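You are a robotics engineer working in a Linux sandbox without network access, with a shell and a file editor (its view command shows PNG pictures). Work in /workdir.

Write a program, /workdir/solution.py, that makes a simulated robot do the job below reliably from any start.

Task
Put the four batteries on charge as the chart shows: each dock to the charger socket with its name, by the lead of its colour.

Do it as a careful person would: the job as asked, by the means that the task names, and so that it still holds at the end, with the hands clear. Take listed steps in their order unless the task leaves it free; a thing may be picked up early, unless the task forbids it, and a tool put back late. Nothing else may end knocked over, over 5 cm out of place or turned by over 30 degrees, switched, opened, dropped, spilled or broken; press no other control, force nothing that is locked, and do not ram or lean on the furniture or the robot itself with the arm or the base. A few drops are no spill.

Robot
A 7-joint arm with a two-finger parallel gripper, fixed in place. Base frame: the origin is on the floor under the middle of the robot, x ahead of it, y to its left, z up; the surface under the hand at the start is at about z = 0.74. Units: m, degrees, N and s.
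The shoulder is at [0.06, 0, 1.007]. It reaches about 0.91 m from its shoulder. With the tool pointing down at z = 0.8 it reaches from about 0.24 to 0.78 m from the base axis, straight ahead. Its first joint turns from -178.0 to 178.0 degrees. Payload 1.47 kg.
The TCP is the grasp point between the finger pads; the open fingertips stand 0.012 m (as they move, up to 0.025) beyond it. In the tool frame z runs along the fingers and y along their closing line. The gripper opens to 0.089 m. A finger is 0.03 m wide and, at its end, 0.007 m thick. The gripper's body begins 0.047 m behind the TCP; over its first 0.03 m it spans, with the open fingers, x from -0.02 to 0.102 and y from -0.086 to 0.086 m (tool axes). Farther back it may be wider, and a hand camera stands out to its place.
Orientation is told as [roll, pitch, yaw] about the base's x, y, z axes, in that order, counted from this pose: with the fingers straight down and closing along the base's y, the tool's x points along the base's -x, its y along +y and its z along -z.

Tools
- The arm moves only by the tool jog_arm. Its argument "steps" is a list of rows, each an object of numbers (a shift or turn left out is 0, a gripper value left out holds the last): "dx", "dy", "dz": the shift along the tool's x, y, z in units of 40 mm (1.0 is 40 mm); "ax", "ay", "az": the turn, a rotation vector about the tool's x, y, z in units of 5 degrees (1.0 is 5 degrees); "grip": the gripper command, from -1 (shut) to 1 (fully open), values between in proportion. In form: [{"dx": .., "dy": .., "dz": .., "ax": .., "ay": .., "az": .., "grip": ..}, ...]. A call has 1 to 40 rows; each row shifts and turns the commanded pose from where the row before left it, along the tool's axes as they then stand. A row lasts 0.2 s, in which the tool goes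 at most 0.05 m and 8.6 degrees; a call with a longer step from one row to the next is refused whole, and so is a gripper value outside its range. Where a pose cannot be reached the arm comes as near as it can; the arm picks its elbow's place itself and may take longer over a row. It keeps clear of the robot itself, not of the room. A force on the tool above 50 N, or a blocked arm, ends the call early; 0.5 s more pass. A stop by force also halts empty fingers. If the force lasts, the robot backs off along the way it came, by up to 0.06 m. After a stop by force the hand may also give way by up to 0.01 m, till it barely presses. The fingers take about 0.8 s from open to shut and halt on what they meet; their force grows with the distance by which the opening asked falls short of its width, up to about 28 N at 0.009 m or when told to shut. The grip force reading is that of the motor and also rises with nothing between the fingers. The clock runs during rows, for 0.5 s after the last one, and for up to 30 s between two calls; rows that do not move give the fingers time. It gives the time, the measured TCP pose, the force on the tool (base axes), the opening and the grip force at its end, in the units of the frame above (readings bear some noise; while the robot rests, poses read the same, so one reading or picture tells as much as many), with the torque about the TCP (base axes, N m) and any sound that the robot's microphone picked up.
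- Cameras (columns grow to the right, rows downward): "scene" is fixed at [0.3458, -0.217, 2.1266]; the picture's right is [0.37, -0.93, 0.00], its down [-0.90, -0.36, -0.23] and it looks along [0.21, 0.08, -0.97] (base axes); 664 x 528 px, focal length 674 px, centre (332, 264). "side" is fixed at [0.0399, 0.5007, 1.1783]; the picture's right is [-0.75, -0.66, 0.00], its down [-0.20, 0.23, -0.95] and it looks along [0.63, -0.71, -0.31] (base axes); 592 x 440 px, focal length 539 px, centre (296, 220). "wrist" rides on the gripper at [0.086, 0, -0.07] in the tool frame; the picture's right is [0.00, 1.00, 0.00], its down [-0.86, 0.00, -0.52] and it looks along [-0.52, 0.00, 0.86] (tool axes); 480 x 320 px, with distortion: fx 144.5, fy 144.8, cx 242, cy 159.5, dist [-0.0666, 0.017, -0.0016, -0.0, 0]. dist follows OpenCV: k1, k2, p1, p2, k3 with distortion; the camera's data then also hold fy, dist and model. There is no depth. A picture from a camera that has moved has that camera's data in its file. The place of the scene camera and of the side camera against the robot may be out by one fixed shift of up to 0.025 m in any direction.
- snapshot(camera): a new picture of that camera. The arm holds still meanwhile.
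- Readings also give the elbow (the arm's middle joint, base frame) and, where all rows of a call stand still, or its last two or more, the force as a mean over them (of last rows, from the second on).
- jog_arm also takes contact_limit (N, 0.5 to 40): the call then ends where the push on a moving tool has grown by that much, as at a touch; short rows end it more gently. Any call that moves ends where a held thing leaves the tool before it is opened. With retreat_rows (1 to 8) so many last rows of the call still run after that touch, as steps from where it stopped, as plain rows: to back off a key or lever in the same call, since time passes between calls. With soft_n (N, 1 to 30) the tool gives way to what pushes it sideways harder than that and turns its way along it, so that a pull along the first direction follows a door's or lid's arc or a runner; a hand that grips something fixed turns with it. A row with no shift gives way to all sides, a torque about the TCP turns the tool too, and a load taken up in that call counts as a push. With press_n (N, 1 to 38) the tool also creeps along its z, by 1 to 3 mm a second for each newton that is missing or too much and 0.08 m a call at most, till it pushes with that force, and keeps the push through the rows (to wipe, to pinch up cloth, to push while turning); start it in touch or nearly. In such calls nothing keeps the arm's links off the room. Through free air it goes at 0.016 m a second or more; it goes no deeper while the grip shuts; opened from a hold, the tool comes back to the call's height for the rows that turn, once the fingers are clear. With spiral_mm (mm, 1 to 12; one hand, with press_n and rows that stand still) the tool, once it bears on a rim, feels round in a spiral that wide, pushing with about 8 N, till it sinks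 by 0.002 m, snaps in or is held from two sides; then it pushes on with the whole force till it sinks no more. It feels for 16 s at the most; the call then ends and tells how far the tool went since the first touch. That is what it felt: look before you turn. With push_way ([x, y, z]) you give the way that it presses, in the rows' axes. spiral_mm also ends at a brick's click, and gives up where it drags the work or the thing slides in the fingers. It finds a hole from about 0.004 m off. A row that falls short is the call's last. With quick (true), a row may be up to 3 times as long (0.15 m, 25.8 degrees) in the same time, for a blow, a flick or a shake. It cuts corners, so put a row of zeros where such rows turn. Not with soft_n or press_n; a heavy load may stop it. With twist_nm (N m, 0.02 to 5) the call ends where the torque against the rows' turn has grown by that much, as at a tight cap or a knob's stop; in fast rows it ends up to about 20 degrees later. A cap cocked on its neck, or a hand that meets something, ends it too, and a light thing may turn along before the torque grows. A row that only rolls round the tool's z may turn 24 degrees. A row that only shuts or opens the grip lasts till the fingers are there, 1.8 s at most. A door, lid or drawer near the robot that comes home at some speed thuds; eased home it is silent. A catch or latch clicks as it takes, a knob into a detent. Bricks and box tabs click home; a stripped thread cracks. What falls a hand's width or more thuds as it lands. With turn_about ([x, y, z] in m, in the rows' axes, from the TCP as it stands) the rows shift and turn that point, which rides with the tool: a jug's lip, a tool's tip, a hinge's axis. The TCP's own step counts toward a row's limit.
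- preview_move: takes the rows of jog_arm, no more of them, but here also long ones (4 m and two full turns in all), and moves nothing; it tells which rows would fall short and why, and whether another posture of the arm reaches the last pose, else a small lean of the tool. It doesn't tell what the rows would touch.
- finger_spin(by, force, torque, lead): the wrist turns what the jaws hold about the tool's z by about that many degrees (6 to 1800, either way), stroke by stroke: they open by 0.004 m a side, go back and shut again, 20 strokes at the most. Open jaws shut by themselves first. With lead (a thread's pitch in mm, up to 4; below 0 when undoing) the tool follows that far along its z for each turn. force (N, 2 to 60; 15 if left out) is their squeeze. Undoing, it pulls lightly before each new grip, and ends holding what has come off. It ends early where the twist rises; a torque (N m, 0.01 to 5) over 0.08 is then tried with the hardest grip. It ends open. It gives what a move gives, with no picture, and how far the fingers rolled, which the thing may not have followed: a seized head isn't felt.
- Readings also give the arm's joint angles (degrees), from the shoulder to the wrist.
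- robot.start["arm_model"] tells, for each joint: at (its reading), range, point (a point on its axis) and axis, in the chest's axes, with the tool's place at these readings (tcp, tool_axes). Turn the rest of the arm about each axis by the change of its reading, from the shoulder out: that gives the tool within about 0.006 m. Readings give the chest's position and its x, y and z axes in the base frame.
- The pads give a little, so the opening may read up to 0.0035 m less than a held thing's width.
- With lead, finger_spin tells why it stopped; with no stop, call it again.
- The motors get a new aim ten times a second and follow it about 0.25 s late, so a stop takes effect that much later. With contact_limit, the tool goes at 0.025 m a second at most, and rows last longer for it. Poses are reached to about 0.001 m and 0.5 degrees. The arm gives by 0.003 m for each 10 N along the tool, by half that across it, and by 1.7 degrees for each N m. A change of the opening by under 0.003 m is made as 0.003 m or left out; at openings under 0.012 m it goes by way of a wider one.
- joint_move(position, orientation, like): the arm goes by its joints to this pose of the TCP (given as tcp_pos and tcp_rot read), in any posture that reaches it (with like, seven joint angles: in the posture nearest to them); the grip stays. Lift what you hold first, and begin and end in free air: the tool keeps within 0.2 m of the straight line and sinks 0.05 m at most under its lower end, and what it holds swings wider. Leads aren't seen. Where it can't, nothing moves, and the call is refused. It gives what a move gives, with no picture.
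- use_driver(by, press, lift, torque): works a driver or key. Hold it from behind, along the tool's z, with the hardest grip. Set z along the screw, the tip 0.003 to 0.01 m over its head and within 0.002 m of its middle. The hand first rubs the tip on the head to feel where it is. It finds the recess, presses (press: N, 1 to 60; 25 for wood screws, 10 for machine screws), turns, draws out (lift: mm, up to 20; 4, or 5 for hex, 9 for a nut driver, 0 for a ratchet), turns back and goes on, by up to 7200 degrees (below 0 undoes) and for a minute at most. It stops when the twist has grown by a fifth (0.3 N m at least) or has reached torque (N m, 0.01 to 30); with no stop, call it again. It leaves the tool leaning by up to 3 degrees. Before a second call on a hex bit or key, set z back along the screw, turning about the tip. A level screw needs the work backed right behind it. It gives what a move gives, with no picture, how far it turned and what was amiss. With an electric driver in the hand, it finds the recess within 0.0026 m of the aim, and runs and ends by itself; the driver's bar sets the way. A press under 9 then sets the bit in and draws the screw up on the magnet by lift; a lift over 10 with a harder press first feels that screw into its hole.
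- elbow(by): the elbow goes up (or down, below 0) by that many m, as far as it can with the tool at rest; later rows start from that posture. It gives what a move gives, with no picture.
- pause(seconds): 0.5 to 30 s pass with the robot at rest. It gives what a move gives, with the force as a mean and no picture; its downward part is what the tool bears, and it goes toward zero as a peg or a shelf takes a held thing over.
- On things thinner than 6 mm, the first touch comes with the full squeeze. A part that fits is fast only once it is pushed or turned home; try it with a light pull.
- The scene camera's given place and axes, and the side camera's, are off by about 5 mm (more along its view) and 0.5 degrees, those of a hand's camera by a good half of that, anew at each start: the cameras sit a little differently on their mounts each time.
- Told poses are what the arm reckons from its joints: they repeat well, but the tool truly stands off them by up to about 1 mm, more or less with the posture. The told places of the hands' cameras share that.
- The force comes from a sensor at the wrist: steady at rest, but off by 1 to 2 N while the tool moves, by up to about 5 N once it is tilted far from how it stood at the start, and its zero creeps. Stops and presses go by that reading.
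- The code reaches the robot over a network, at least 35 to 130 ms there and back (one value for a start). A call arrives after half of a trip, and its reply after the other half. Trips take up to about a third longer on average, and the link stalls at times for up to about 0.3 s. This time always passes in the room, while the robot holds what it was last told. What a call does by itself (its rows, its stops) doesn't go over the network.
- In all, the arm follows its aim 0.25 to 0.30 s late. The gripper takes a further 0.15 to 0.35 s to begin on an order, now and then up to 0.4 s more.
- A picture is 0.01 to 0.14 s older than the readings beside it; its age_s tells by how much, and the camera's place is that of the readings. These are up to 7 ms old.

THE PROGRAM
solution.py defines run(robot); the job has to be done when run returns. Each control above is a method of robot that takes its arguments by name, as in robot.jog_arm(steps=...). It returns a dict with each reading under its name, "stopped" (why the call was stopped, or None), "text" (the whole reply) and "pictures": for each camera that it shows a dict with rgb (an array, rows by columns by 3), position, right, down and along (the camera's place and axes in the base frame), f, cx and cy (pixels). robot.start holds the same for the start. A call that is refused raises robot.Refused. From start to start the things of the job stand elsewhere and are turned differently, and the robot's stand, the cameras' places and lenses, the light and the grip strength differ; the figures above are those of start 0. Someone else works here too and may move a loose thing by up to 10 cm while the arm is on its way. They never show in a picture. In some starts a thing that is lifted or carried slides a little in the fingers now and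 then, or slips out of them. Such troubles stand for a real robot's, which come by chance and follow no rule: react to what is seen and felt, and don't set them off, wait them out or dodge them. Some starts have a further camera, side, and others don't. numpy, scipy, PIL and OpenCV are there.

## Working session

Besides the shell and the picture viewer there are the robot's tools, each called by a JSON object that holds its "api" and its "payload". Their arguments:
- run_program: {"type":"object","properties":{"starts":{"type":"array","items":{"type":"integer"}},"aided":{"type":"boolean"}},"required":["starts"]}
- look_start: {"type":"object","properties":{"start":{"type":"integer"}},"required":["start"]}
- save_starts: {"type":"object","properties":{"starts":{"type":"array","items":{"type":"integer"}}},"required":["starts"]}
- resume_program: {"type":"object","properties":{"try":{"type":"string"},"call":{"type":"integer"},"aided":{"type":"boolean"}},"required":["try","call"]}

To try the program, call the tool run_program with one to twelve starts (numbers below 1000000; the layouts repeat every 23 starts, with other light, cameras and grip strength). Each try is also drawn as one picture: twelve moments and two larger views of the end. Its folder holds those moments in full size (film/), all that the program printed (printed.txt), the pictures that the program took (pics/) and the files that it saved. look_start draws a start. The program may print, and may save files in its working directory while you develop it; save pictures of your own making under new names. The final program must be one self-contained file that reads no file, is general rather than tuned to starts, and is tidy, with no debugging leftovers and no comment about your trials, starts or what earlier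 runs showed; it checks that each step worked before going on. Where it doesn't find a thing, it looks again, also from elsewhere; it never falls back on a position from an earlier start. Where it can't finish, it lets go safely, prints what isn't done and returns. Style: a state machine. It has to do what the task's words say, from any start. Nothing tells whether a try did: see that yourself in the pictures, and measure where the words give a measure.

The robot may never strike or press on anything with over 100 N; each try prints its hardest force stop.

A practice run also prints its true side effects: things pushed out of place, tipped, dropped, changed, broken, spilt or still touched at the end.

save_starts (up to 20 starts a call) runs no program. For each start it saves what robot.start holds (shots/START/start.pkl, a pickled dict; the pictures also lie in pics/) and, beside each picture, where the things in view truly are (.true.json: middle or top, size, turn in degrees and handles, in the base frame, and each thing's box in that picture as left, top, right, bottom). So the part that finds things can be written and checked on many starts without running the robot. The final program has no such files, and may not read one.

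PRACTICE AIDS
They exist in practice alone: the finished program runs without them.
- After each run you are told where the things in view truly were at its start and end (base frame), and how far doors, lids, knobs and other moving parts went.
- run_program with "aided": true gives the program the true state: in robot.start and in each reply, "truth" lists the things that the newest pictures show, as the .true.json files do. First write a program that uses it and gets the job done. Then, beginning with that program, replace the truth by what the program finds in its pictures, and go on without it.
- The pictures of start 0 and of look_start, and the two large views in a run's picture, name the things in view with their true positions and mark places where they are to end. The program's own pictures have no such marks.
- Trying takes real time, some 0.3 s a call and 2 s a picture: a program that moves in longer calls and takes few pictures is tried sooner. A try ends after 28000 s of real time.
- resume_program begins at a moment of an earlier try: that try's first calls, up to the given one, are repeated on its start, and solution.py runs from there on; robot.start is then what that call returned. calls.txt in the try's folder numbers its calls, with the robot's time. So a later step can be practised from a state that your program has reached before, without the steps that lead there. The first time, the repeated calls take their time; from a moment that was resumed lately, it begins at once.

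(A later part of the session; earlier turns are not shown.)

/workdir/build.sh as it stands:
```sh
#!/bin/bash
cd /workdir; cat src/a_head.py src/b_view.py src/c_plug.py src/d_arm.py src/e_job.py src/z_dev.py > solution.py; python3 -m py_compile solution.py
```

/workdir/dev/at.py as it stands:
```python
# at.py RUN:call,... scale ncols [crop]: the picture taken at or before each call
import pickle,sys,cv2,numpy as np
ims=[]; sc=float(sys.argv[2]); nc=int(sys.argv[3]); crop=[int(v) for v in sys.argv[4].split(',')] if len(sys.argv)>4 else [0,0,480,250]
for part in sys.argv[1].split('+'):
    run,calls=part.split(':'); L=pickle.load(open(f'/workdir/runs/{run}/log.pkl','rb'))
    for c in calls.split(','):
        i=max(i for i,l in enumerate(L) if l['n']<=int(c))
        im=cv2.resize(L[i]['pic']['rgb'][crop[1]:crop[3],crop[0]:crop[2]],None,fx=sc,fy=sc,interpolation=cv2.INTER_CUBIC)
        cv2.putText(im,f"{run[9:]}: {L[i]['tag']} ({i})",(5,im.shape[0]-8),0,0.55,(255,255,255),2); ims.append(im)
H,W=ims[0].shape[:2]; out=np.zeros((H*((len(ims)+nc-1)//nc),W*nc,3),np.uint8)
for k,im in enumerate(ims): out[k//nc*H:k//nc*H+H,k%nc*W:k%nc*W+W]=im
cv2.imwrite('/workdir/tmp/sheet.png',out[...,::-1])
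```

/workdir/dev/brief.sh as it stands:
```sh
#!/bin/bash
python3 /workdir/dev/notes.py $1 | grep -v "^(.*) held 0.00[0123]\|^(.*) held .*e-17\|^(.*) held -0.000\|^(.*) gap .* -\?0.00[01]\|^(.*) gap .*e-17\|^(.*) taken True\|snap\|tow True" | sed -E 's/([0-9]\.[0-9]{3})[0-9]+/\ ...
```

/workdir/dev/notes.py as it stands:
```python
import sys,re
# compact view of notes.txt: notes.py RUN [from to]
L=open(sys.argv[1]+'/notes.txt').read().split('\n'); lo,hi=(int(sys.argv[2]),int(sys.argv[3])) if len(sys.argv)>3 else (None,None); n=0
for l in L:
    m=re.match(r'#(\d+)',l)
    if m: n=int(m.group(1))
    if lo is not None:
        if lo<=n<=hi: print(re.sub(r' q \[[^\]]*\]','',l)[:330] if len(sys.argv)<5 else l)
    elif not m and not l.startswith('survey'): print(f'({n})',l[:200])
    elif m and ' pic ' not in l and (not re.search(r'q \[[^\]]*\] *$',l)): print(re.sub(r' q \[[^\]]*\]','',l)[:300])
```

{"api": "resume_program", "payload": {"try": "024_start107", "call": 233}}

```text
start 107: the program ran to its end; ended at 774 s after 170 calls; force stops 0; side effects: none; picture: runs/027_start107/film.png
truly, at the start (base frame, m): red lead middle [0.555, -0.137, 0.743]; red plug middle [0.661, -0.16, 0.746], turned -118.0 degrees; red plug middle [0.632, -0.212, 0.746], turned -118.0 degrees; blue lead middle [0.444, -0.042, 0.744]; blue plug middle [0.516, 0.04, 0.746], turned -57.0 degrees; blue plug middle [0.546, -0.012, 0.747], turned -57.0 degrees; yellow lead middle [0.552, -0.289, 0.743]; yellow plug middle [0.66, -0.286, 0.746], turned -105.0 degrees; yellow plug middle [0.644, -0.344, 0.746], turned -105.0 degrees; green lead middle [0.527, -0.025, 0.743]; green plug middle [0.63, 0.007, 0.746], turned -89.0 degrees; green plug middle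 [0.631, -0.053, 0.746], turned -89.0 degrees; orange t-shirt middle [0.557, 0.224, 0.777], its own corners (two of the hem, then the upper outer ends) [[0.577, 0.169, 0.743], [0.54, 0.223, 0.741], [0.574, 0.317, 0.741], [0.607, 0.245, 0.741]], the middle of its top edge [0.574, 0.263, 0.793], 17% lying open
truly, at the end (base frame, m): red lead middle [0.608, -0.017, 0.759]; red plug middle [0.701, 0.077, 0.776], turned -89.0 degrees; red plug middle [0.7, -0.08, 0.776], turned -90.0 degrees; blue lead middle [0.612, -0.089, 0.767]; blue plug middle [0.702, -0.16, 0.776], turned -90.0 degrees; blue plug middle [0.701, -0.011, 0.776], turned -157.0 degrees; yellow lead middle [0.605, -0.195, 0.758]; yellow plug middle [0.701, -0.12, 0.776], turned -89.0 degrees; yellow plug middle [0.702, -0.269, 0.776], turned -90.0 degrees; green lead middle [0.605, -0.279, 0.76]; green plug middle [0.702, -0.2, 0.777], turned -90.0 degrees; green plug middle [0.701, -0.357, 0.776], turned -90.0 degrees; orange t-shirt middle [0.557, 0.224, 0.777], its own corners (two of the hem, then the upper outer ends) [[0.577, 0.169, 0.743], [0.54, 0.223, 0.741], [0.574, 0.317, 0.741], [0.607, 0.245, 0.741]], the middle of its top edge [0.574, 0.263, 0.793], 17% lying open
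All four docks are connected.
```

```bash
cd /workdir; ./build.sh; cp -r src tmp/src_v027; dev/brief.sh runs/027_start107 140 | grep -v "touch\|held\|tow .* False\|gap\|push .* home" | head -24
```

```text
(10) approach red 0.06 [-0.028 0.229] winding -348.7 0.854 None
(10) tow 87.5 True
(10) relocate red [-0.083 0.217 0.030] 0.039 52.5 top 0.029 to [-0.118 0.127 0.030] 0.039
(26) approach red 0.06 [-0.111 0.248] winding -280.9 1.049 [0 0.028]
(26) tow 45 True
(26) relocate red [-0.130 0.152 0.026] 73.13 2.771 top 0.186 to [-0.154 0.163 0.028] -46.03
(42) approach red 0.06 [-0.097 0.097] winding -22.26 1.059 [0.336 0.028]
(73) approach blue 0.129 [-0.270 -0.097] winding 31.94 1 [126.2 0.028]
(73) tow 35 True
(73) relocate blue [-0.244 -0.081 0.027] 31.98 0 top 0.067 to [-0.199 -0.04 0.028] 0.039
(90) approach blue 0.129 [-0.228 -0.040] winding 4.124 1.024 [34.86 0.028]
(121) approach blue -0.02 [-0.185 -0.047] winding -102.5 1.008 [141.9 0.019]
(121) tow 45 True
(121) relocate blue [-0.177 0.005 0.026] 83.53 0 top 0.141 to [-0.214 0.060 0.028] 108.4
(138) approach blue -0.02 [-0.210 0.014] winding -102.5 0.974 [0 0.028]
(169) inspect {0.217:0.000 0.129:-2.949e-17 0.06:0.001 -0.02:-0.000 0.02:0.000 -0.06:-0.000 -0.129:0.000 -0.217:0.000}
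(170) 
```

{"api": "run_program", "payload": {"starts": [108,109,110,111,112,113,114,115], "aided": false}}

```text
start 108: the program ran to its end; ended at 571 s after 319 calls; force stops 0; side effects: none; picture: runs/028_start108/film.png
truly, at the start (base frame, m): red lead middle [0.492, -0.088, 0.743]; red plug middle [0.6, -0.09, 0.746], turned -107.0 degrees; red plug middle [0.582, -0.147, 0.746], turned -107.0 degrees; blue lead middle [0.456, 0.044, 0.743]; blue plug middle [0.55, 0.097, 0.746], turned -77.0 degrees; blue plug middle [0.564, 0.038, 0.747], turned -77.0 degrees; yellow lead middle [0.51, -0.261, 0.743]; yellow plug middle [0.594, -0.195, 0.746], turned -68.0 degrees; yellow plug middle [0.617, -0.25, 0.746], turned -68.0 degrees; green lead middle [0.585, -0.016, 0.745]; green plug middle [0.659, -0.03, 0.746], turned -81.0 degrees; green plug middle [0.668, -0.089, 0.746], turned -81.0 degrees; orange t-shirt middle [0.557, 0.324, 0.777], its own corners (two of the hem, then the upper outer ends) [[0.577, 0.269, 0.743], [0.54, 0.323, 0.741], [0.574, 0.417, 0.741], [0.607, 0.345, 0.741]], the middle of its top edge [0.574, 0.363, 0.793], 17% lying open
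truly, at the end (base frame, m): red lead middle [0.605, 0.1, 0.759]; red plug middle [0.702, 0.177, 0.776], turned -90.0 degrees; red plug middle [0.7, 0.02, 0.776], turned -90.0 degrees; blue lead middle [0.605, 0.015, 0.758]; blue plug middle [0.702, 0.089, 0.776], turned -90.0 degrees; blue plug middle [0.702, -0.06, 0.776], turned -90.0 degrees; yellow lead middle [0.604, -0.095, 0.759]; yellow plug middle [0.702, -0.02, 0.776], turned -89.0 degrees; yellow plug middle [0.702, -0.169, 0.776], turned -91.0 degrees; green lead middle [0.613, -0.153, 0.76]; green plug middle [0.701, -0.1, 0.776], turned -90.0 degrees; green plug middle [0.701, -0.257, 0.776], turned -90.0 degrees; orange t-shirt middle [0.557, 0.324, 0.777], its own corners (two of the hem, then the upper outer ends) [[0.577, 0.269, 0.743], [0.54, 0.323, 0.741], [0.574, 0.417, 0.741], [0.607, 0.345, 0.741]], the middle of its top edge [0.574, 0.363, 0.793], 17% lying open
All four docks are connected.

start 109: the program ran to its end; ended at 710 s after 379 calls; force stops 0; side effects: none; picture: runs/028_start109/film.png
truly, at the start (base frame, m): red lead middle [0.522, -0.217, 0.743]; red plug middle [0.604, -0.147, 0.746], turned -67.0 degrees; red plug middle [0.628, -0.202, 0.747], turned -67.0 degrees; blue lead middle [0.562, 0.154, 0.743]; blue plug middle [0.667, 0.133, 0.746], turned -118.0 degrees; blue plug middle [0.64, 0.08, 0.746], turned -118.0 degrees; yellow lead middle [0.549, -0.238, 0.744]; yellow plug middle [0.663, -0.251, 0.746], turned -109.0 degrees; yellow plug middle [0.626, -0.306, 0.746], turned -111.0 degrees; green lead middle [0.481, -0.01, 0.743]; green plug middle [0.586, -0.031, 0.746], turned -117.0 degrees; green plug middle [0.559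, -0.084, 0.746], turned -117.0 degrees
truly, at the end (base frame, m): red lead middle [0.605, 0.047, 0.759]; red plug middle [0.701, 0.127, 0.775], turned -90.0 degrees; red plug middle [0.702, -0.03, 0.776], turned -90.0 degrees; blue lead middle [0.607, -0.028, 0.757]; blue plug middle [0.701, 0.039, 0.776], turned -90.0 degrees; blue plug middle [0.701, -0.11, 0.777], turned -89.0 degrees; yellow lead middle [0.623, -0.146, 0.773]; yellow plug middle [0.7, -0.219, 0.776], turned -90.0 degrees; yellow plug middle [0.701, -0.071, 0.776], turned 93.0 degrees; green lead middle [0.606, -0.23, 0.758]; green plug middle [0.702, -0.15, 0.776], turned -90.0 degrees; green plug middle [0.702, -0.307, 0.776], turned -90.0 degrees; orange t-shirt middle [0.557, 0.274, 0.777], its own corners (two of the hem, then the upper outer ends) [[0.577, 0.219, 0.743], [0.54, 0.273, 0.741], [0.575, 0.366, 0.741], [0.607, 0.295, 0.741]], the middle of its top edge [0.574, 0.313, 0.793], 17% lying open
All four docks are connected.

start 110: the program ran to its end; ended at 615 s after 329 calls; force stops 0; side effects: none; picture: runs/028_start110/film.png
truly, at the start (base frame, m): red lead middle [0.543, -0.123, 0.744]; red plug middle [0.639, -0.071, 0.746], turned -77.0 degrees; red plug middle [0.649, -0.129, 0.746], turned -79.0 degrees; blue lead middle [0.433, 0.146, 0.743]; blue plug middle [0.541, 0.151, 0.746], turned -104.0 degrees; blue plug middle [0.527, 0.093, 0.746], turned -104.0 degrees; yellow lead middle [0.513, -0.206, 0.745]; yellow plug middle [0.614, -0.23, 0.746], turned -121.0 degrees; yellow plug middle [0.591, -0.285, 0.746], turned -119.0 degrees; green lead middle [0.504, -0.021, 0.743]; green plug middle [0.599, 0.029, 0.746], turned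 -78.0 degrees; green plug middle [0.611, -0.029, 0.746], turned -78.0 degrees; orange t-shirt middle [0.557, 0.324, 0.777], its own corners (two of the hem, then the upper outer ends) [[0.577, 0.269, 0.743], [0.54, 0.323, 0.741], [0.574, 0.417, 0.741], [0.607, 0.345, 0.741]], the middle of its top edge [0.574, 0.363, 0.793], 17% lying open
truly, at the end (base frame, m): red lead middle [0.605, 0.098, 0.761]; red plug middle [0.701, 0.177, 0.776], turned -89.0 degrees; red plug middle [0.701, 0.02, 0.777], turned -90.0 degrees; blue lead middle [0.604, 0.016, 0.758]; blue plug middle [0.702, 0.089, 0.776], turned -90.0 degrees; blue plug middle [0.7, -0.06, 0.776], turned -91.0 degrees; yellow lead middle [0.603, -0.094, 0.762]; yellow plug middle [0.701, -0.169, 0.776], turned 90.0 degrees; yellow plug middle [0.7, -0.02, 0.776], turned 90.0 degrees; green lead middle [0.605, -0.179, 0.759]; green plug middle [0.7, -0.1, 0.776], turned -90.0 degrees; green plug middle [0.701, -0.257, 0.776], turned -91.0 degrees; orange t-shirt middle [0.557, 0.324, 0.777], its own corners (two of the hem, then the upper outer ends) [[0.577, 0.269, 0.743], [0.54, 0.323, 0.741], [0.574, 0.417, 0.741], [0.607, 0.345, 0.741]], the middle of its top edge [0.574, 0.363, 0.793], 17% lying open
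All four docks are connected.

start 111: the program ran to its end; ended at 1085 s after 586 calls; force stops 2, the hardest at 68 N; side effects: none; picture: runs/028_start111/film.png
truly, at the start (base frame, m): red lead middle [0.565, -0.119, 0.745]; red plug middle [0.67, -0.11, 0.746], turned -101.0 degrees; red plug middle [0.659, -0.169, 0.746], turned -101.0 degrees; blue lead middle [0.561, 0.056, 0.743]; blue plug middle [0.639, 0.129, 0.746], turned -62.0 degrees; blue plug middle [0.666, 0.077, 0.746], turned -65.0 degrees; yellow lead middle [0.477, -0.206, 0.743]; yellow plug middle [0.582, -0.226, 0.746], turned -117.0 degrees; yellow plug middle [0.555, -0.279, 0.746], turned -117.0 degrees; green lead middle [0.502, -0.019, 0.744]; green plug middle [0.606, -0.039, 0.747], turned -118.0 degrees; green plug middle [0.581, -0.095, 0.746], turned -119.0 degrees; orange t-shirt middle [0.557, 0.274, 0.777], its own corners (two of the hem, then the upper outer ends) [[0.577, 0.219, 0.743], [0.54, 0.273, 0.741], [0.574, 0.367, 0.741], [0.607, 0.295, 0.741]], the middle of its top edge [0.574, 0.313, 0.793], 17% lying open
truly, at the end (base frame, m): red lead middle [0.605, 0.051, 0.759]; red plug middle [0.701, 0.127, 0.776], turned -89.0 degrees; red plug middle [0.701, -0.03, 0.776], turned -90.0 degrees; blue lead middle [0.611, -0.054, 0.756]; blue plug middle [0.7, -0.11, 0.775], turned 91.0 degrees; blue plug middle [0.653, -0.128, 0.748], turned 29.0 degrees; yellow lead middle [0.623, -0.11, 0.768]; yellow plug middle [0.701, -0.07, 0.777], turned 179.0 degrees; yellow plug middle [0.7, -0.218, 0.776], turned -91.0 degrees; green lead middle [0.605, -0.234, 0.76]; green plug middle [0.701, -0.15, 0.776], turned -89.0 degrees;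 green plug middle [0.7, -0.307, 0.776], turned -91.0 degrees; orange t-shirt middle [0.557, 0.274, 0.777], its own corners (two of the hem, then the upper outer ends) [[0.577, 0.219, 0.743], [0.54, 0.273, 0.741], [0.574, 0.367, 0.741], [0.607, 0.295, 0.741]], the middle of its top edge [0.574, 0.313, 0.793], 17% lying open
Not done: these leads are not connected: blue.

start 112: the program ran to its end; ended at 630 s after 341 calls; force stops 0; side effects: none; picture: runs/028_start112/film.png
truly, at the start (base frame, m): red lead middle [0.501, -0.174, 0.743]; red plug middle [0.598, -0.147, 0.746], turned -81.0 degrees; red plug middle [0.608, -0.207, 0.746], turned -81.0 degrees; blue lead middle [0.487, 0.089, 0.743]; blue plug middle [0.589, 0.125, 0.746], turned -87.0 degrees; blue plug middle [0.592, 0.065, 0.746], turned -87.0 degrees; yellow lead middle [0.456, -0.278, 0.743]; yellow plug middle [0.541, -0.213, 0.747], turned -69.0 degrees; yellow plug middle [0.563, -0.269, 0.746], turned -69.0 degrees; green lead middle [0.531, -0.034, 0.743]; green plug middle [0.62, 0.027, 0.746], turned -72.0 degrees; green plug middle [0.639, -0.029, 0.746], turned -72.0 degrees
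truly, at the end (base frame, m): red lead middle [0.607, 0.059, 0.761]; red plug middle [0.7, 0.127, 0.776], turned -89.0 degrees; red plug middle [0.702, -0.03, 0.777], turned -90.0 degrees; blue lead middle [0.604, -0.036, 0.758]; blue plug middle [0.701, 0.039, 0.775], turned -88.0 degrees; blue plug middle [0.701, -0.11, 0.776], turned -90.0 degrees; yellow lead middle [0.604, -0.144, 0.765]; yellow plug middle [0.701, -0.07, 0.776], turned -113.0 degrees; yellow plug middle [0.701, -0.219, 0.777], turned -90.0 degrees; green lead middle [0.605, -0.229, 0.758]; green plug middle [0.701, -0.15, 0.776], turned -90.0 degrees; green plug middle [0.701, -0.306, 0.776], turned -91.0 degrees; orange t-shirt middle [0.557, 0.274, 0.777], its own corners (two of the hem, then the upper outer ends) [[0.577, 0.219, 0.743], [0.54, 0.273, 0.741], [0.574, 0.367, 0.741], [0.607, 0.295, 0.741]], the middle of its top edge [0.574, 0.313, 0.793], 17% lying open
All four docks are connected.

start 113: the program ran to its end; ended at 604 s after 323 calls; force stops 0; side effects: none; picture: runs/028_start113/film.png
truly, at the start (base frame, m): red lead middle [0.532, -0.128, 0.743]; red plug middle [0.607, -0.053, 0.746], turned -65.0 degrees; red plug middle [0.638, -0.104, 0.746], turned -61.0 degrees; blue lead middle [0.513, 0.11, 0.743]; blue plug middle [0.598, 0.176, 0.746], turned -68.0 degrees; blue plug middle [0.621, 0.12, 0.746], turned -69.0 degrees; yellow lead middle [0.465, -0.16, 0.744]; yellow plug middle [0.561, -0.122, 0.747], turned -86.0 degrees; yellow plug middle [0.572, -0.17, 0.746], turned -78.0 degrees; green lead middle [0.491, 0.08, 0.744]; green plug middle [0.605, 0.077, 0.747], turned -105.0 degrees; green plug middle [0.575,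 0.02, 0.746], turned -105.0 degrees
truly, at the end (base frame, m): red lead middle [0.605, 0.1, 0.76]; red plug middle [0.702, 0.177, 0.776], turned -90.0 degrees; red plug middle [0.702, 0.02, 0.776], turned -90.0 degrees; blue lead middle [0.604, 0.014, 0.759]; blue plug middle [0.7, 0.089, 0.776], turned -90.0 degrees; blue plug middle [0.701, -0.06, 0.776], turned -90.0 degrees; yellow lead middle [0.604, -0.095, 0.758]; yellow plug middle [0.701, -0.02, 0.776], turned -89.0 degrees; yellow plug middle [0.701, -0.169, 0.776], turned -91.0 degrees; green lead middle [0.606, -0.178, 0.76]; green plug middle [0.701, -0.1, 0.776], turned -90.0 degrees; green plug middle [0.702, -0.257, 0.776], turned -90.0 degrees; orange t-shirt middle [0.557, 0.324, 0.777], its own corners (two of the hem, then the upper outer ends) [[0.577, 0.269, 0.743], [0.54, 0.323, 0.741], [0.575, 0.416, 0.741], [0.607, 0.345, 0.741]], the middle of its top edge [0.574, 0.363, 0.793], 17% lying open
All four docks are connected.

start 114: the program ran to its end; ended at 596 s after 321 calls; force stops 0; side effects: none; picture: runs/028_start114/film.png
truly, at the start (base frame, m): red lead middle [0.573, -0.141, 0.744]; red plug middle [0.674, -0.1, 0.746], turned -90.0 degrees; red plug middle [0.674, -0.16, 0.746], turned -90.0 degrees; blue lead middle [0.543, 0.026, 0.743]; blue plug middle [0.614, 0.107, 0.746], turned -58.0 degrees; blue plug middle [0.646, 0.057, 0.746], turned -58.0 degrees; yellow lead middle [0.564, -0.258, 0.743]; yellow plug middle [0.652, -0.196, 0.746], turned -71.0 degrees; yellow plug middle [0.672, -0.252, 0.746], turned -71.0 degrees; green lead middle [0.487, -0.164, 0.743]; green plug middle [0.567, -0.092, 0.746], turned -64.0 degrees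; green plug middle [0.593, -0.146, 0.746], turned -64.0 degrees; orange t-shirt middle [0.557, 0.274, 0.777], its own corners (two of the hem, then the upper outer ends) [[0.577, 0.219, 0.743], [0.54, 0.273, 0.741], [0.574, 0.367, 0.741], [0.607, 0.295, 0.741]], the middle of its top edge [0.574, 0.313, 0.793], 17% lying open
truly, at the end (base frame, m): red lead middle [0.606, 0.043, 0.76]; red plug middle [0.702, 0.127, 0.776], turned -90.0 degrees; red plug middle [0.702, -0.03, 0.776], turned -90.0 degrees; blue lead middle [0.604, -0.035, 0.758]; blue plug middle [0.701, 0.039, 0.776], turned -90.0 degrees; blue plug middle [0.701, -0.109, 0.776], turned -91.0 degrees; yellow lead middle [0.604, -0.145, 0.759]; yellow plug middle [0.7, -0.07, 0.776], turned -89.0 degrees; yellow plug middle [0.702, -0.219, 0.776], turned -90.0 degrees; green lead middle [0.606, -0.231, 0.758]; green plug middle [0.701, -0.15, 0.775], turned -90.0 degrees; green plug middle [0.702, -0.307, 0.776], turned -90.0 degrees; orange t-shirt middle [0.557, 0.274, 0.777], its own corners (two of the hem, then the upper outer ends) [[0.577, 0.219, 0.743], [0.54, 0.273, 0.741], [0.574, 0.367, 0.741], [0.607, 0.295, 0.741]], the middle of its top edge [0.574, 0.313, 0.793], 17% lying open
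All four docks are connected.

start 115: the program ran to its end; ended at 663 s after 332 calls; force stops 0; side effects: none; picture: runs/028_start115/film.png
truly, at the start (base frame, m): red lead middle [0.501, -0.184, 0.743]; red plug middle [0.589, -0.12, 0.746], turned -70.0 degrees; red plug middle [0.608, -0.177, 0.746], turned -70.0 degrees; blue lead middle [0.497, 0.078, 0.744]; blue plug middle [0.596, 0.126, 0.746], turned -75.0 degrees; blue plug middle [0.599, 0.074, 0.747], turned -75.0 degrees; yellow lead middle [0.467, -0.249, 0.744]; yellow plug middle [0.57, -0.218, 0.747], turned -87.0 degrees; yellow plug middle [0.572, -0.277, 0.746], turned -90.0 degrees; green lead middle [0.538, 0.016, 0.743]; green plug middle [0.645, 0.008, 0.746], turned -110.0 degrees; green plug middle [0.624, -0.048, 0.746], turned -110.0 degrees
truly, at the end (base frame, m): red lead middle [0.605, 0.05, 0.758]; red plug middle [0.701, 0.127, 0.775], turned -90.0 degrees; red plug middle [0.701, -0.03, 0.776], turned -90.0 degrees; blue lead middle [0.604, -0.036, 0.758]; blue plug middle [0.701, 0.039, 0.776], turned -89.0 degrees; blue plug middle [0.701, -0.11, 0.776], turned -90.0 degrees; yellow lead middle [0.604, -0.142, 0.76]; yellow plug middle [0.701, -0.07, 0.776], turned -90.0 degrees; yellow plug middle [0.702, -0.219, 0.776], turned -90.0 degrees; green lead middle [0.605, -0.229, 0.758]; green plug middle [0.702, -0.15, 0.775], turned -89.0 degrees; green plug middle [0.701, -0.307, 0.776], turned -90.0 degrees; orange t-shirt middle [0.557, 0.274, 0.777], its own corners (two of the hem, then the upper outer ends) [[0.577, 0.219, 0.743], [0.54, 0.273, 0.741], [0.574, 0.367, 0.741], [0.607, 0.295, 0.741]], the middle of its top edge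 [0.574, 0.313, 0.793], 17% lying open
All four docks are connected.
```

```bash
cd /workdir; dev/brief.sh runs/028_start111 135 | grep -v "touch\|tow .* False\|gap\|station\|inspect\|held 0.00[0-3]" | sed 's/home .*/home/; s/: the force on the tool changed by as much as was asked.*/ contact/' | cut -c1-150 | head -120
```

```text
(22) stage red for blue True
(22) relocate red [-0.203 0.004 0.025] 40.91 9.388 top 0.241 to [-0.378 0.01 0.027] 90
(36) stage green for yellow True
(36) relocate green [-0.256 0.057 0.025] -41.34 0.474 top 0.261 to [-0.385 0.17 0.027] -90
(52) approach yellow 0.02 [-0.133 -0.136] winding -25.48 1.057 [5.265 0.028]
(69) push yellow 0.02 home
(84) approach yellow -0.129 [-0.151 -0.185] winding -77.75 1.063 [0 0.028]
(102) push yellow -0.129 home
(116) approach green -0.217 [-0.290 0.081] winding -34.13 0.996 [37.11 0.019]
(116) tow 35 True
(116) relocate green [-0.334 0.111 0.025] -40.13 0.083 top 0.141 to [-0.283 0.04 0.027] -5.554
(132) approach blue -0.02 [-0.048 0.166] winding 25.57 1.06 None
(132) tow 35 True
(132) relocate blue [-0.105 0.139 0.025] 31.57 0.057 top 0.151 to [-0.143 0.13 0.027] 5.777
(148) approach blue -0.02 [-0.095 0.231] winding 51.12 1.049 [0 0.028]
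(166) push blue -0.02 home
(181) approach blue 0.129 [-0.133 -0.012] winding 169.8 0.774 None
(181) tow 67.5 True
(181) relocate blue [-0.083 -0.02 0.029] -0.000 52.5 top 0.029 to [-0.118 0.07 0.029] -0.000
#184 move t394 [0.633 -0.110 0.774] [-0.2 20.1 -179.8] F [0.9 0.8 1.6] w 0.026 0.4  1: the force on the tool changed by as much as was 
#186 move t398 [0.621 -0.083 0.773] [0.1 20.2 179.5] F [1.4 0.2 2.7] w 0.012 0.6  2: the force on the tool changed by as much as was as
#187 move t399 [0.621 -0.083 0.773] [0.1 19.9 179.7] F [0.6 -0.7 2.8] w 0.012 0  1: the force on the tool changed by as much as was ask
(190) not arrived
(199) approach blue 0.129 [-0.060 0.024] winding 31.52 0.978 [122.9 0.028]
#205 move t427 [0.643 -0.071 0.814] [0 19.7 -148.6] F [-0.9 0.5 -1.6] w 0.013 28  2: the force on the tool changed by as much as was as
#206 move t430 [0.636 -0.053 0.824] [0.4 20 -164.1] F [0.2 -0.6 -1.1] w 0.013 27.9  9: the force on the tool changed by as much as was 
#207 move t433 [0.636 -0.053 0.769] [0.3 19.9 -164] F [-0.1 0 0.7] w 0.013 27.5  2: the force on the tool changed by as much as was ask
(207) put down blue
(219) approach blue 0.129 [-0.077 0.044] winding 47.69 1.07 [16.22 0.025]
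#222 move t458 [0.627 -0.053 0.781] [0.1 20 -132.2] F [-0.4 1.1 2.6] w 0.024 0.1  1: the force on the tool changed by as much as was as
(233) approach red 0.217 [-0.233 0.092] winding 30.53 0.993 [0 0.028]
(251) push red 0.217 home
(264) stage green for red True
(264) relocate green [-0.351 0.081 0.025] -40.71 0.27 top 0.236 to [-0.373 -0.15 0.027] -90
(281) approach red 0.06 [-0.213 0.033] winding -93.49 0.970 [0 0.028]
#284 move t599 [0.503 -0.043 0.769] [-0.2 20 86.5] F [0.2 0.5 0] w 0.027 0.1  1 contact
(296) push red 0.06 home
(311) approach green -0.06 [-0.187 -0.113] winding 9.535 1.045 [14.28 0.028]
(327) push green -0.06 home
(342) approach green -0.217 [-0.193 -0.193] winding -77.18 1.006 [0 0.028]
(358) push green -0.217 home
(372) approach blue 0.129 [-0.173 -0.025] winding 177.8 0.848 None
(372) tow 85 True
(372) relocate blue [-0.063 -0.016 0.028] -8.166 82.75 top 0.214 to [-0.159 -0.075 0.030] -112.2
#377 move t743 [0.652 -0.106 0.777] [-0.1 15 171.9] F [1.4 0.5 -2.4] w 0.002 27.6  1: the force on the tool changed by as much as was a
(381) not arrived
(389) approach: not found blue
(397) approach blue 0.129 [-0.171 -0.025] winding 176.1 0.847 None
(397) tow 172.5 True
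(397) relocate blue [-0.083 -0.02 0.029] -0.000 152.5 top 0.029 to [-0.118 0.07 0.029] -0.000
#402 move t779 [0.605 -0.039 0.770] [0 20.4 179.6] F [1.5 -1.7 0.4] w 0.012 0.1  3: the force on the tool changed by as much as was ask
(406) not arrived
#407 move t786 [0.587 -0.068 0.862] [1.4 21.7 178.4] F [14.4 -3 -8.7] w 0.025 0.1  5: the force on the tool passed its limit at 62 N (t
#409 move t789 [0.565 -0.059 0.868] [1.8 17.9 178.2] F [-0.2 0.1 0.1] w 0.03 0.1  4: the force on the tool passed its limit at 68 N (th
(414) approach blue 0.129 [-0.141 0.049] winding 98.24 1.077 [81.47 0.028]
(419) held 0.006 0.013
#420 move t807 [0.578 -0.048 0.824] [-0.4 20.1 -94.3] F [0.3 0.5 -0.2] w 0 22.9  4: the held thing left the tool; 
(420) put down blue
(431) approach blue 0.129 [-0.050 -0.038] winding -17.61 1.088 None
(431) tow 362.5 True
(431) relocate blue [-0.083 -0.02 0.029] -0.000 252.5 top 0.029 to [-0.118 0.07 0.029] -0.000
#434 move t829 [0.632 -0.110 0.773] [0 20.1 -179.9] F [-0.1 0.6 0.9] w 0.026 0  1: the force on the tool changed by as much as was aske
#436 move t838 [0.615 -0.066 0.772] [0 20.2 180] F [-0.5 0.9 1.4] w 0.012 0  2 contact
#437 move t839 [0.615 -0.066 0.772] [0.3 19.9 -180] F [-0.7 0.8 1.1] w 0.012 0.1  1: the force on the tool changed by as much as was as
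(440) not arrived
(448) approach blue 0.129 [-0.058 -0.016] winding -33.38 1.112 [53.38 0.028]
(463) approach blue 0.129 [-0.057 -0.016] winding -32.81 1.113 [50.68 0.028]
(479) approach blue 0.129 [-0.057 -0.016] winding -32.95 1.112 [59.14 0.028]
(479) tow 185 True
(479) relocate blue [-0.094 0.014 0.025] -44.95 76.24 top 0.136 to [-0.119 0.112 0.027] 29.72
#482 move t908 [0.620 -0.076 0.768] [0.3 0.1 135.3] F [-0.4 0.4 1.9] w 0.022 0  1: the force on the tool changed by as much as was aske
#484 move t912 [0.628 -0.081 0.823] [-0.1 0.2 134.8] F [2.3 -0.5 -2.1] w 0.003 27.7  3: the force on the tool changed by as much as was
(488) not arrived
(497) approach blue 0.129 [-0.056 -0.028] winding 306.2 1.089 None
(497) tow 205 True
(497) relocate blue [-0.164 0.077 0.025] -107.8 140.4 top 0.150 to [-0.134 0.012 0.027] -28.03
#500 move t941 [0.552 -0.012 0.769] [0 0 72.2] F [-0.7 0.5 1.3] w 0.022 0  1 contact
(501) taken False 0
(504) not arrived
(513) approach blue 0.129 [-0.060 -0.037] winding 309.4 1.074 [20.52 0.019]
#516 move t968 [0.648 -0.118 0.786] [-0.2 20.1 129.3] F [-1.2 0.6 2.6] w 0.018 0.1  1: the force on the tool changed by as much as was 
(537) approach yellow 0.02 [-0.101 -0.077] winding -67.16 0.947 [106.7 0.019]
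(537) tow 35 True
(537) relocate yellow [-0.110 -0.026 0.025] -85.16 0.480 top 0.141 to [-0.153 -0.077 0.027] 57.62
(553) approach yellow 0.02 [-0.138 -0.040] winding 60 1.041 [0 0.028]
(558) held 0.004 0.013
(571) push yellow 0.02 home
(586) 
```

```bash
cd /workdir; python3 dev/at.py 028_start111:175,181,199,372,397,409,414,448,513 1.2 3; python3 dev/notes.py runs/028_start111 398 411 | cut -c1-250 | grep -v "^survey\|^tow\|pic"
```

```text
#398 jaws t769 [0.4908 -0.1151 0.8255] [-0.1 11.6 -179.9] F [0.1 0.5 -0.1] w 0.0264 0 
#399 move t772 [0.6323 -0.11 0.794] [0.1 19.7 -179.9] F [0.1 0.3 0.2] w 0.0264 0 
#400 move t773 [0.6321 -0.1103 0.7704] [0 20.2 -179.9] F [0.5 0.2 0.3] w 0.0264 0.2 
#401 jaws t775 [0.632 -0.1103 0.7704] [0 20.2 -179.9] F [0.4 0.2 0.2] w 0.0124 0.2 
taken True 0.0124
#402 move t779 [0.6054 -0.0393 0.7701] [0 20.4 179.6] F [1.5 -1.7 0.4] w 0.012 0.1 stopped in row 3: the force on the tool changed by as much as was asked; the commanded pose now lies on the row's line, as far along as the tool got
#403 move t780 [0.6057 -0.0394 0.7697] [-0.3 20 179.4] F [1.9 -1.9 2] w 0.012 0.1 
#404 jaws t781 [0.6064 -0.0398 0.7697] [-0.1 20.2 179.6] F [2.7 -2.8 2.1] w 0.0199 0 
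#405 move t782 [0.5916 -0.0396 0.8052] [-0.1 20.1 179.8] F [2.9 -1.8 -0.8] w 0.0199 0 
#406 jaws t784 [0.592 -0.0405 0.8058] [0.1 20.2 179.8] F [3.4 -3.1 -0.3] w 0.03 0.1 
not arrived
#407 move t786 [0.5874 -0.0682 0.8625] [1.4 21.7 178.4] F [14.4 -3 -8.7] w 0.0252 0.1 stopped in row 5: the force on the tool passed its limit at 62 N (the readings are from after the stop); the commanded pose is now the measured one
#409 move t789 [0.5655 -0.0597 0.8685] [1.8 17.9 178.2] F [-0.2 0.1 0.1] w 0.03 0.1 stopped in row 4: the force on the tool passed its limit at 68 N (the readings are from after the stop); the commanded pose is now the measured one heard: pop
#411 move t792 [0.4575 -0.1713 0.8916] [-0.2 0 180] F [0.3 0.5 0.4] w 0.03 0.1 
```

View /workdir/tmp/sheet.png

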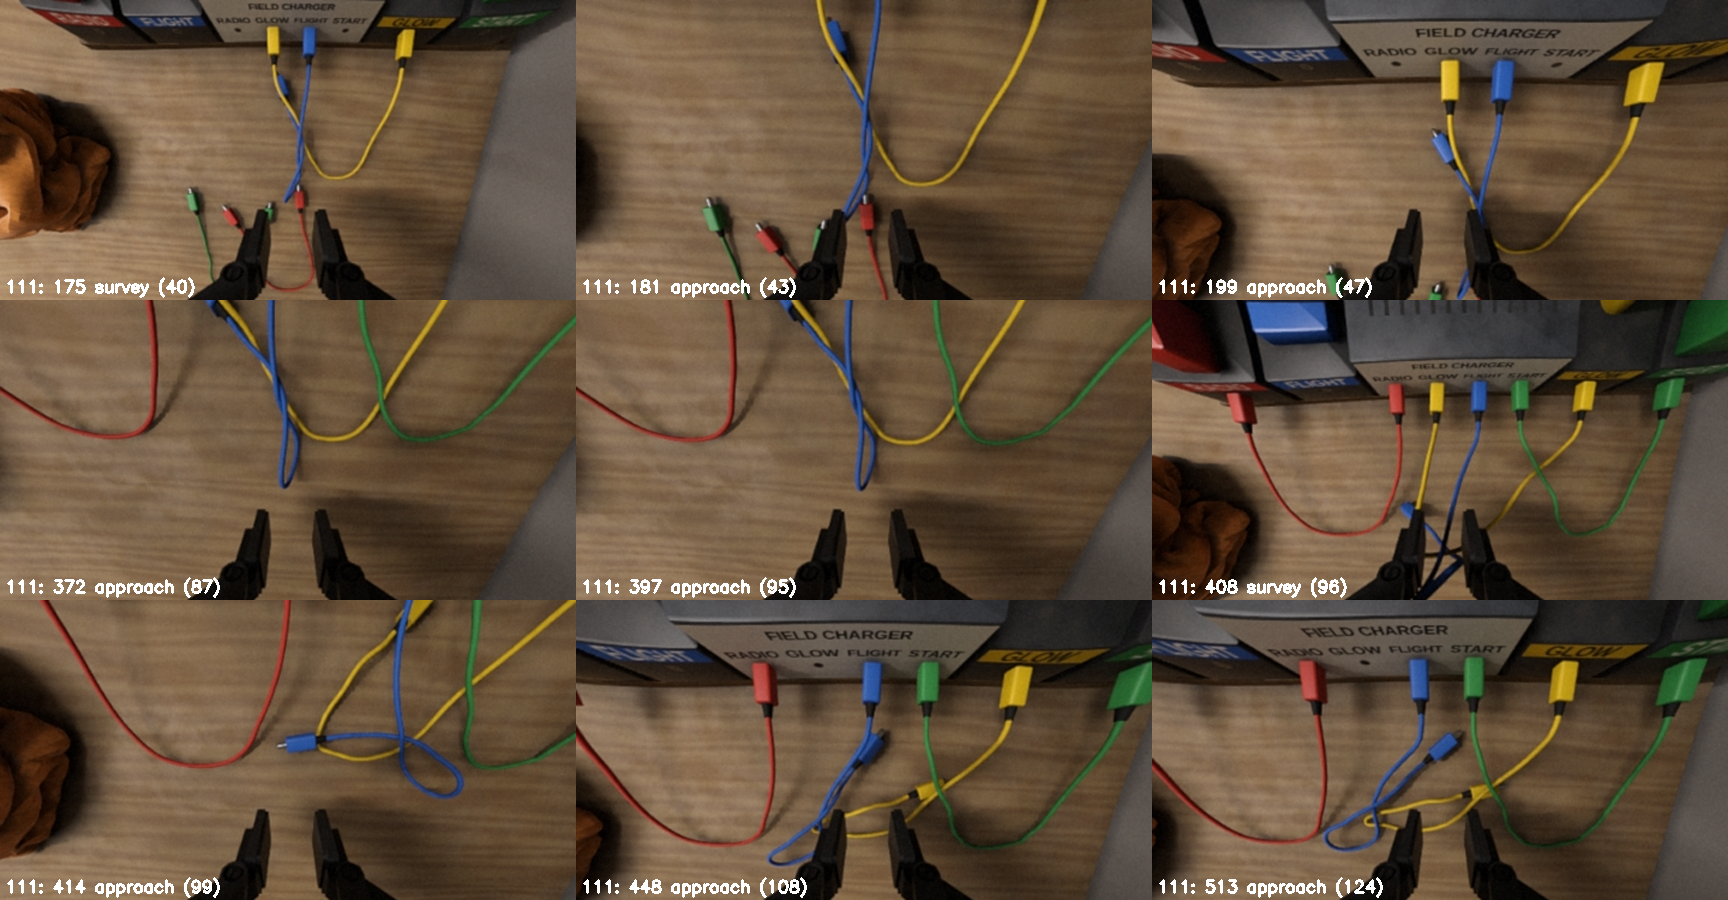

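```bash
cd /workdir; python3 dev/at.py 028_start111:126,142,148+024_start102:32,49,55+024_start107:174,190,204 1.2 3 0,0,480,260
```

```text
(no output)
```

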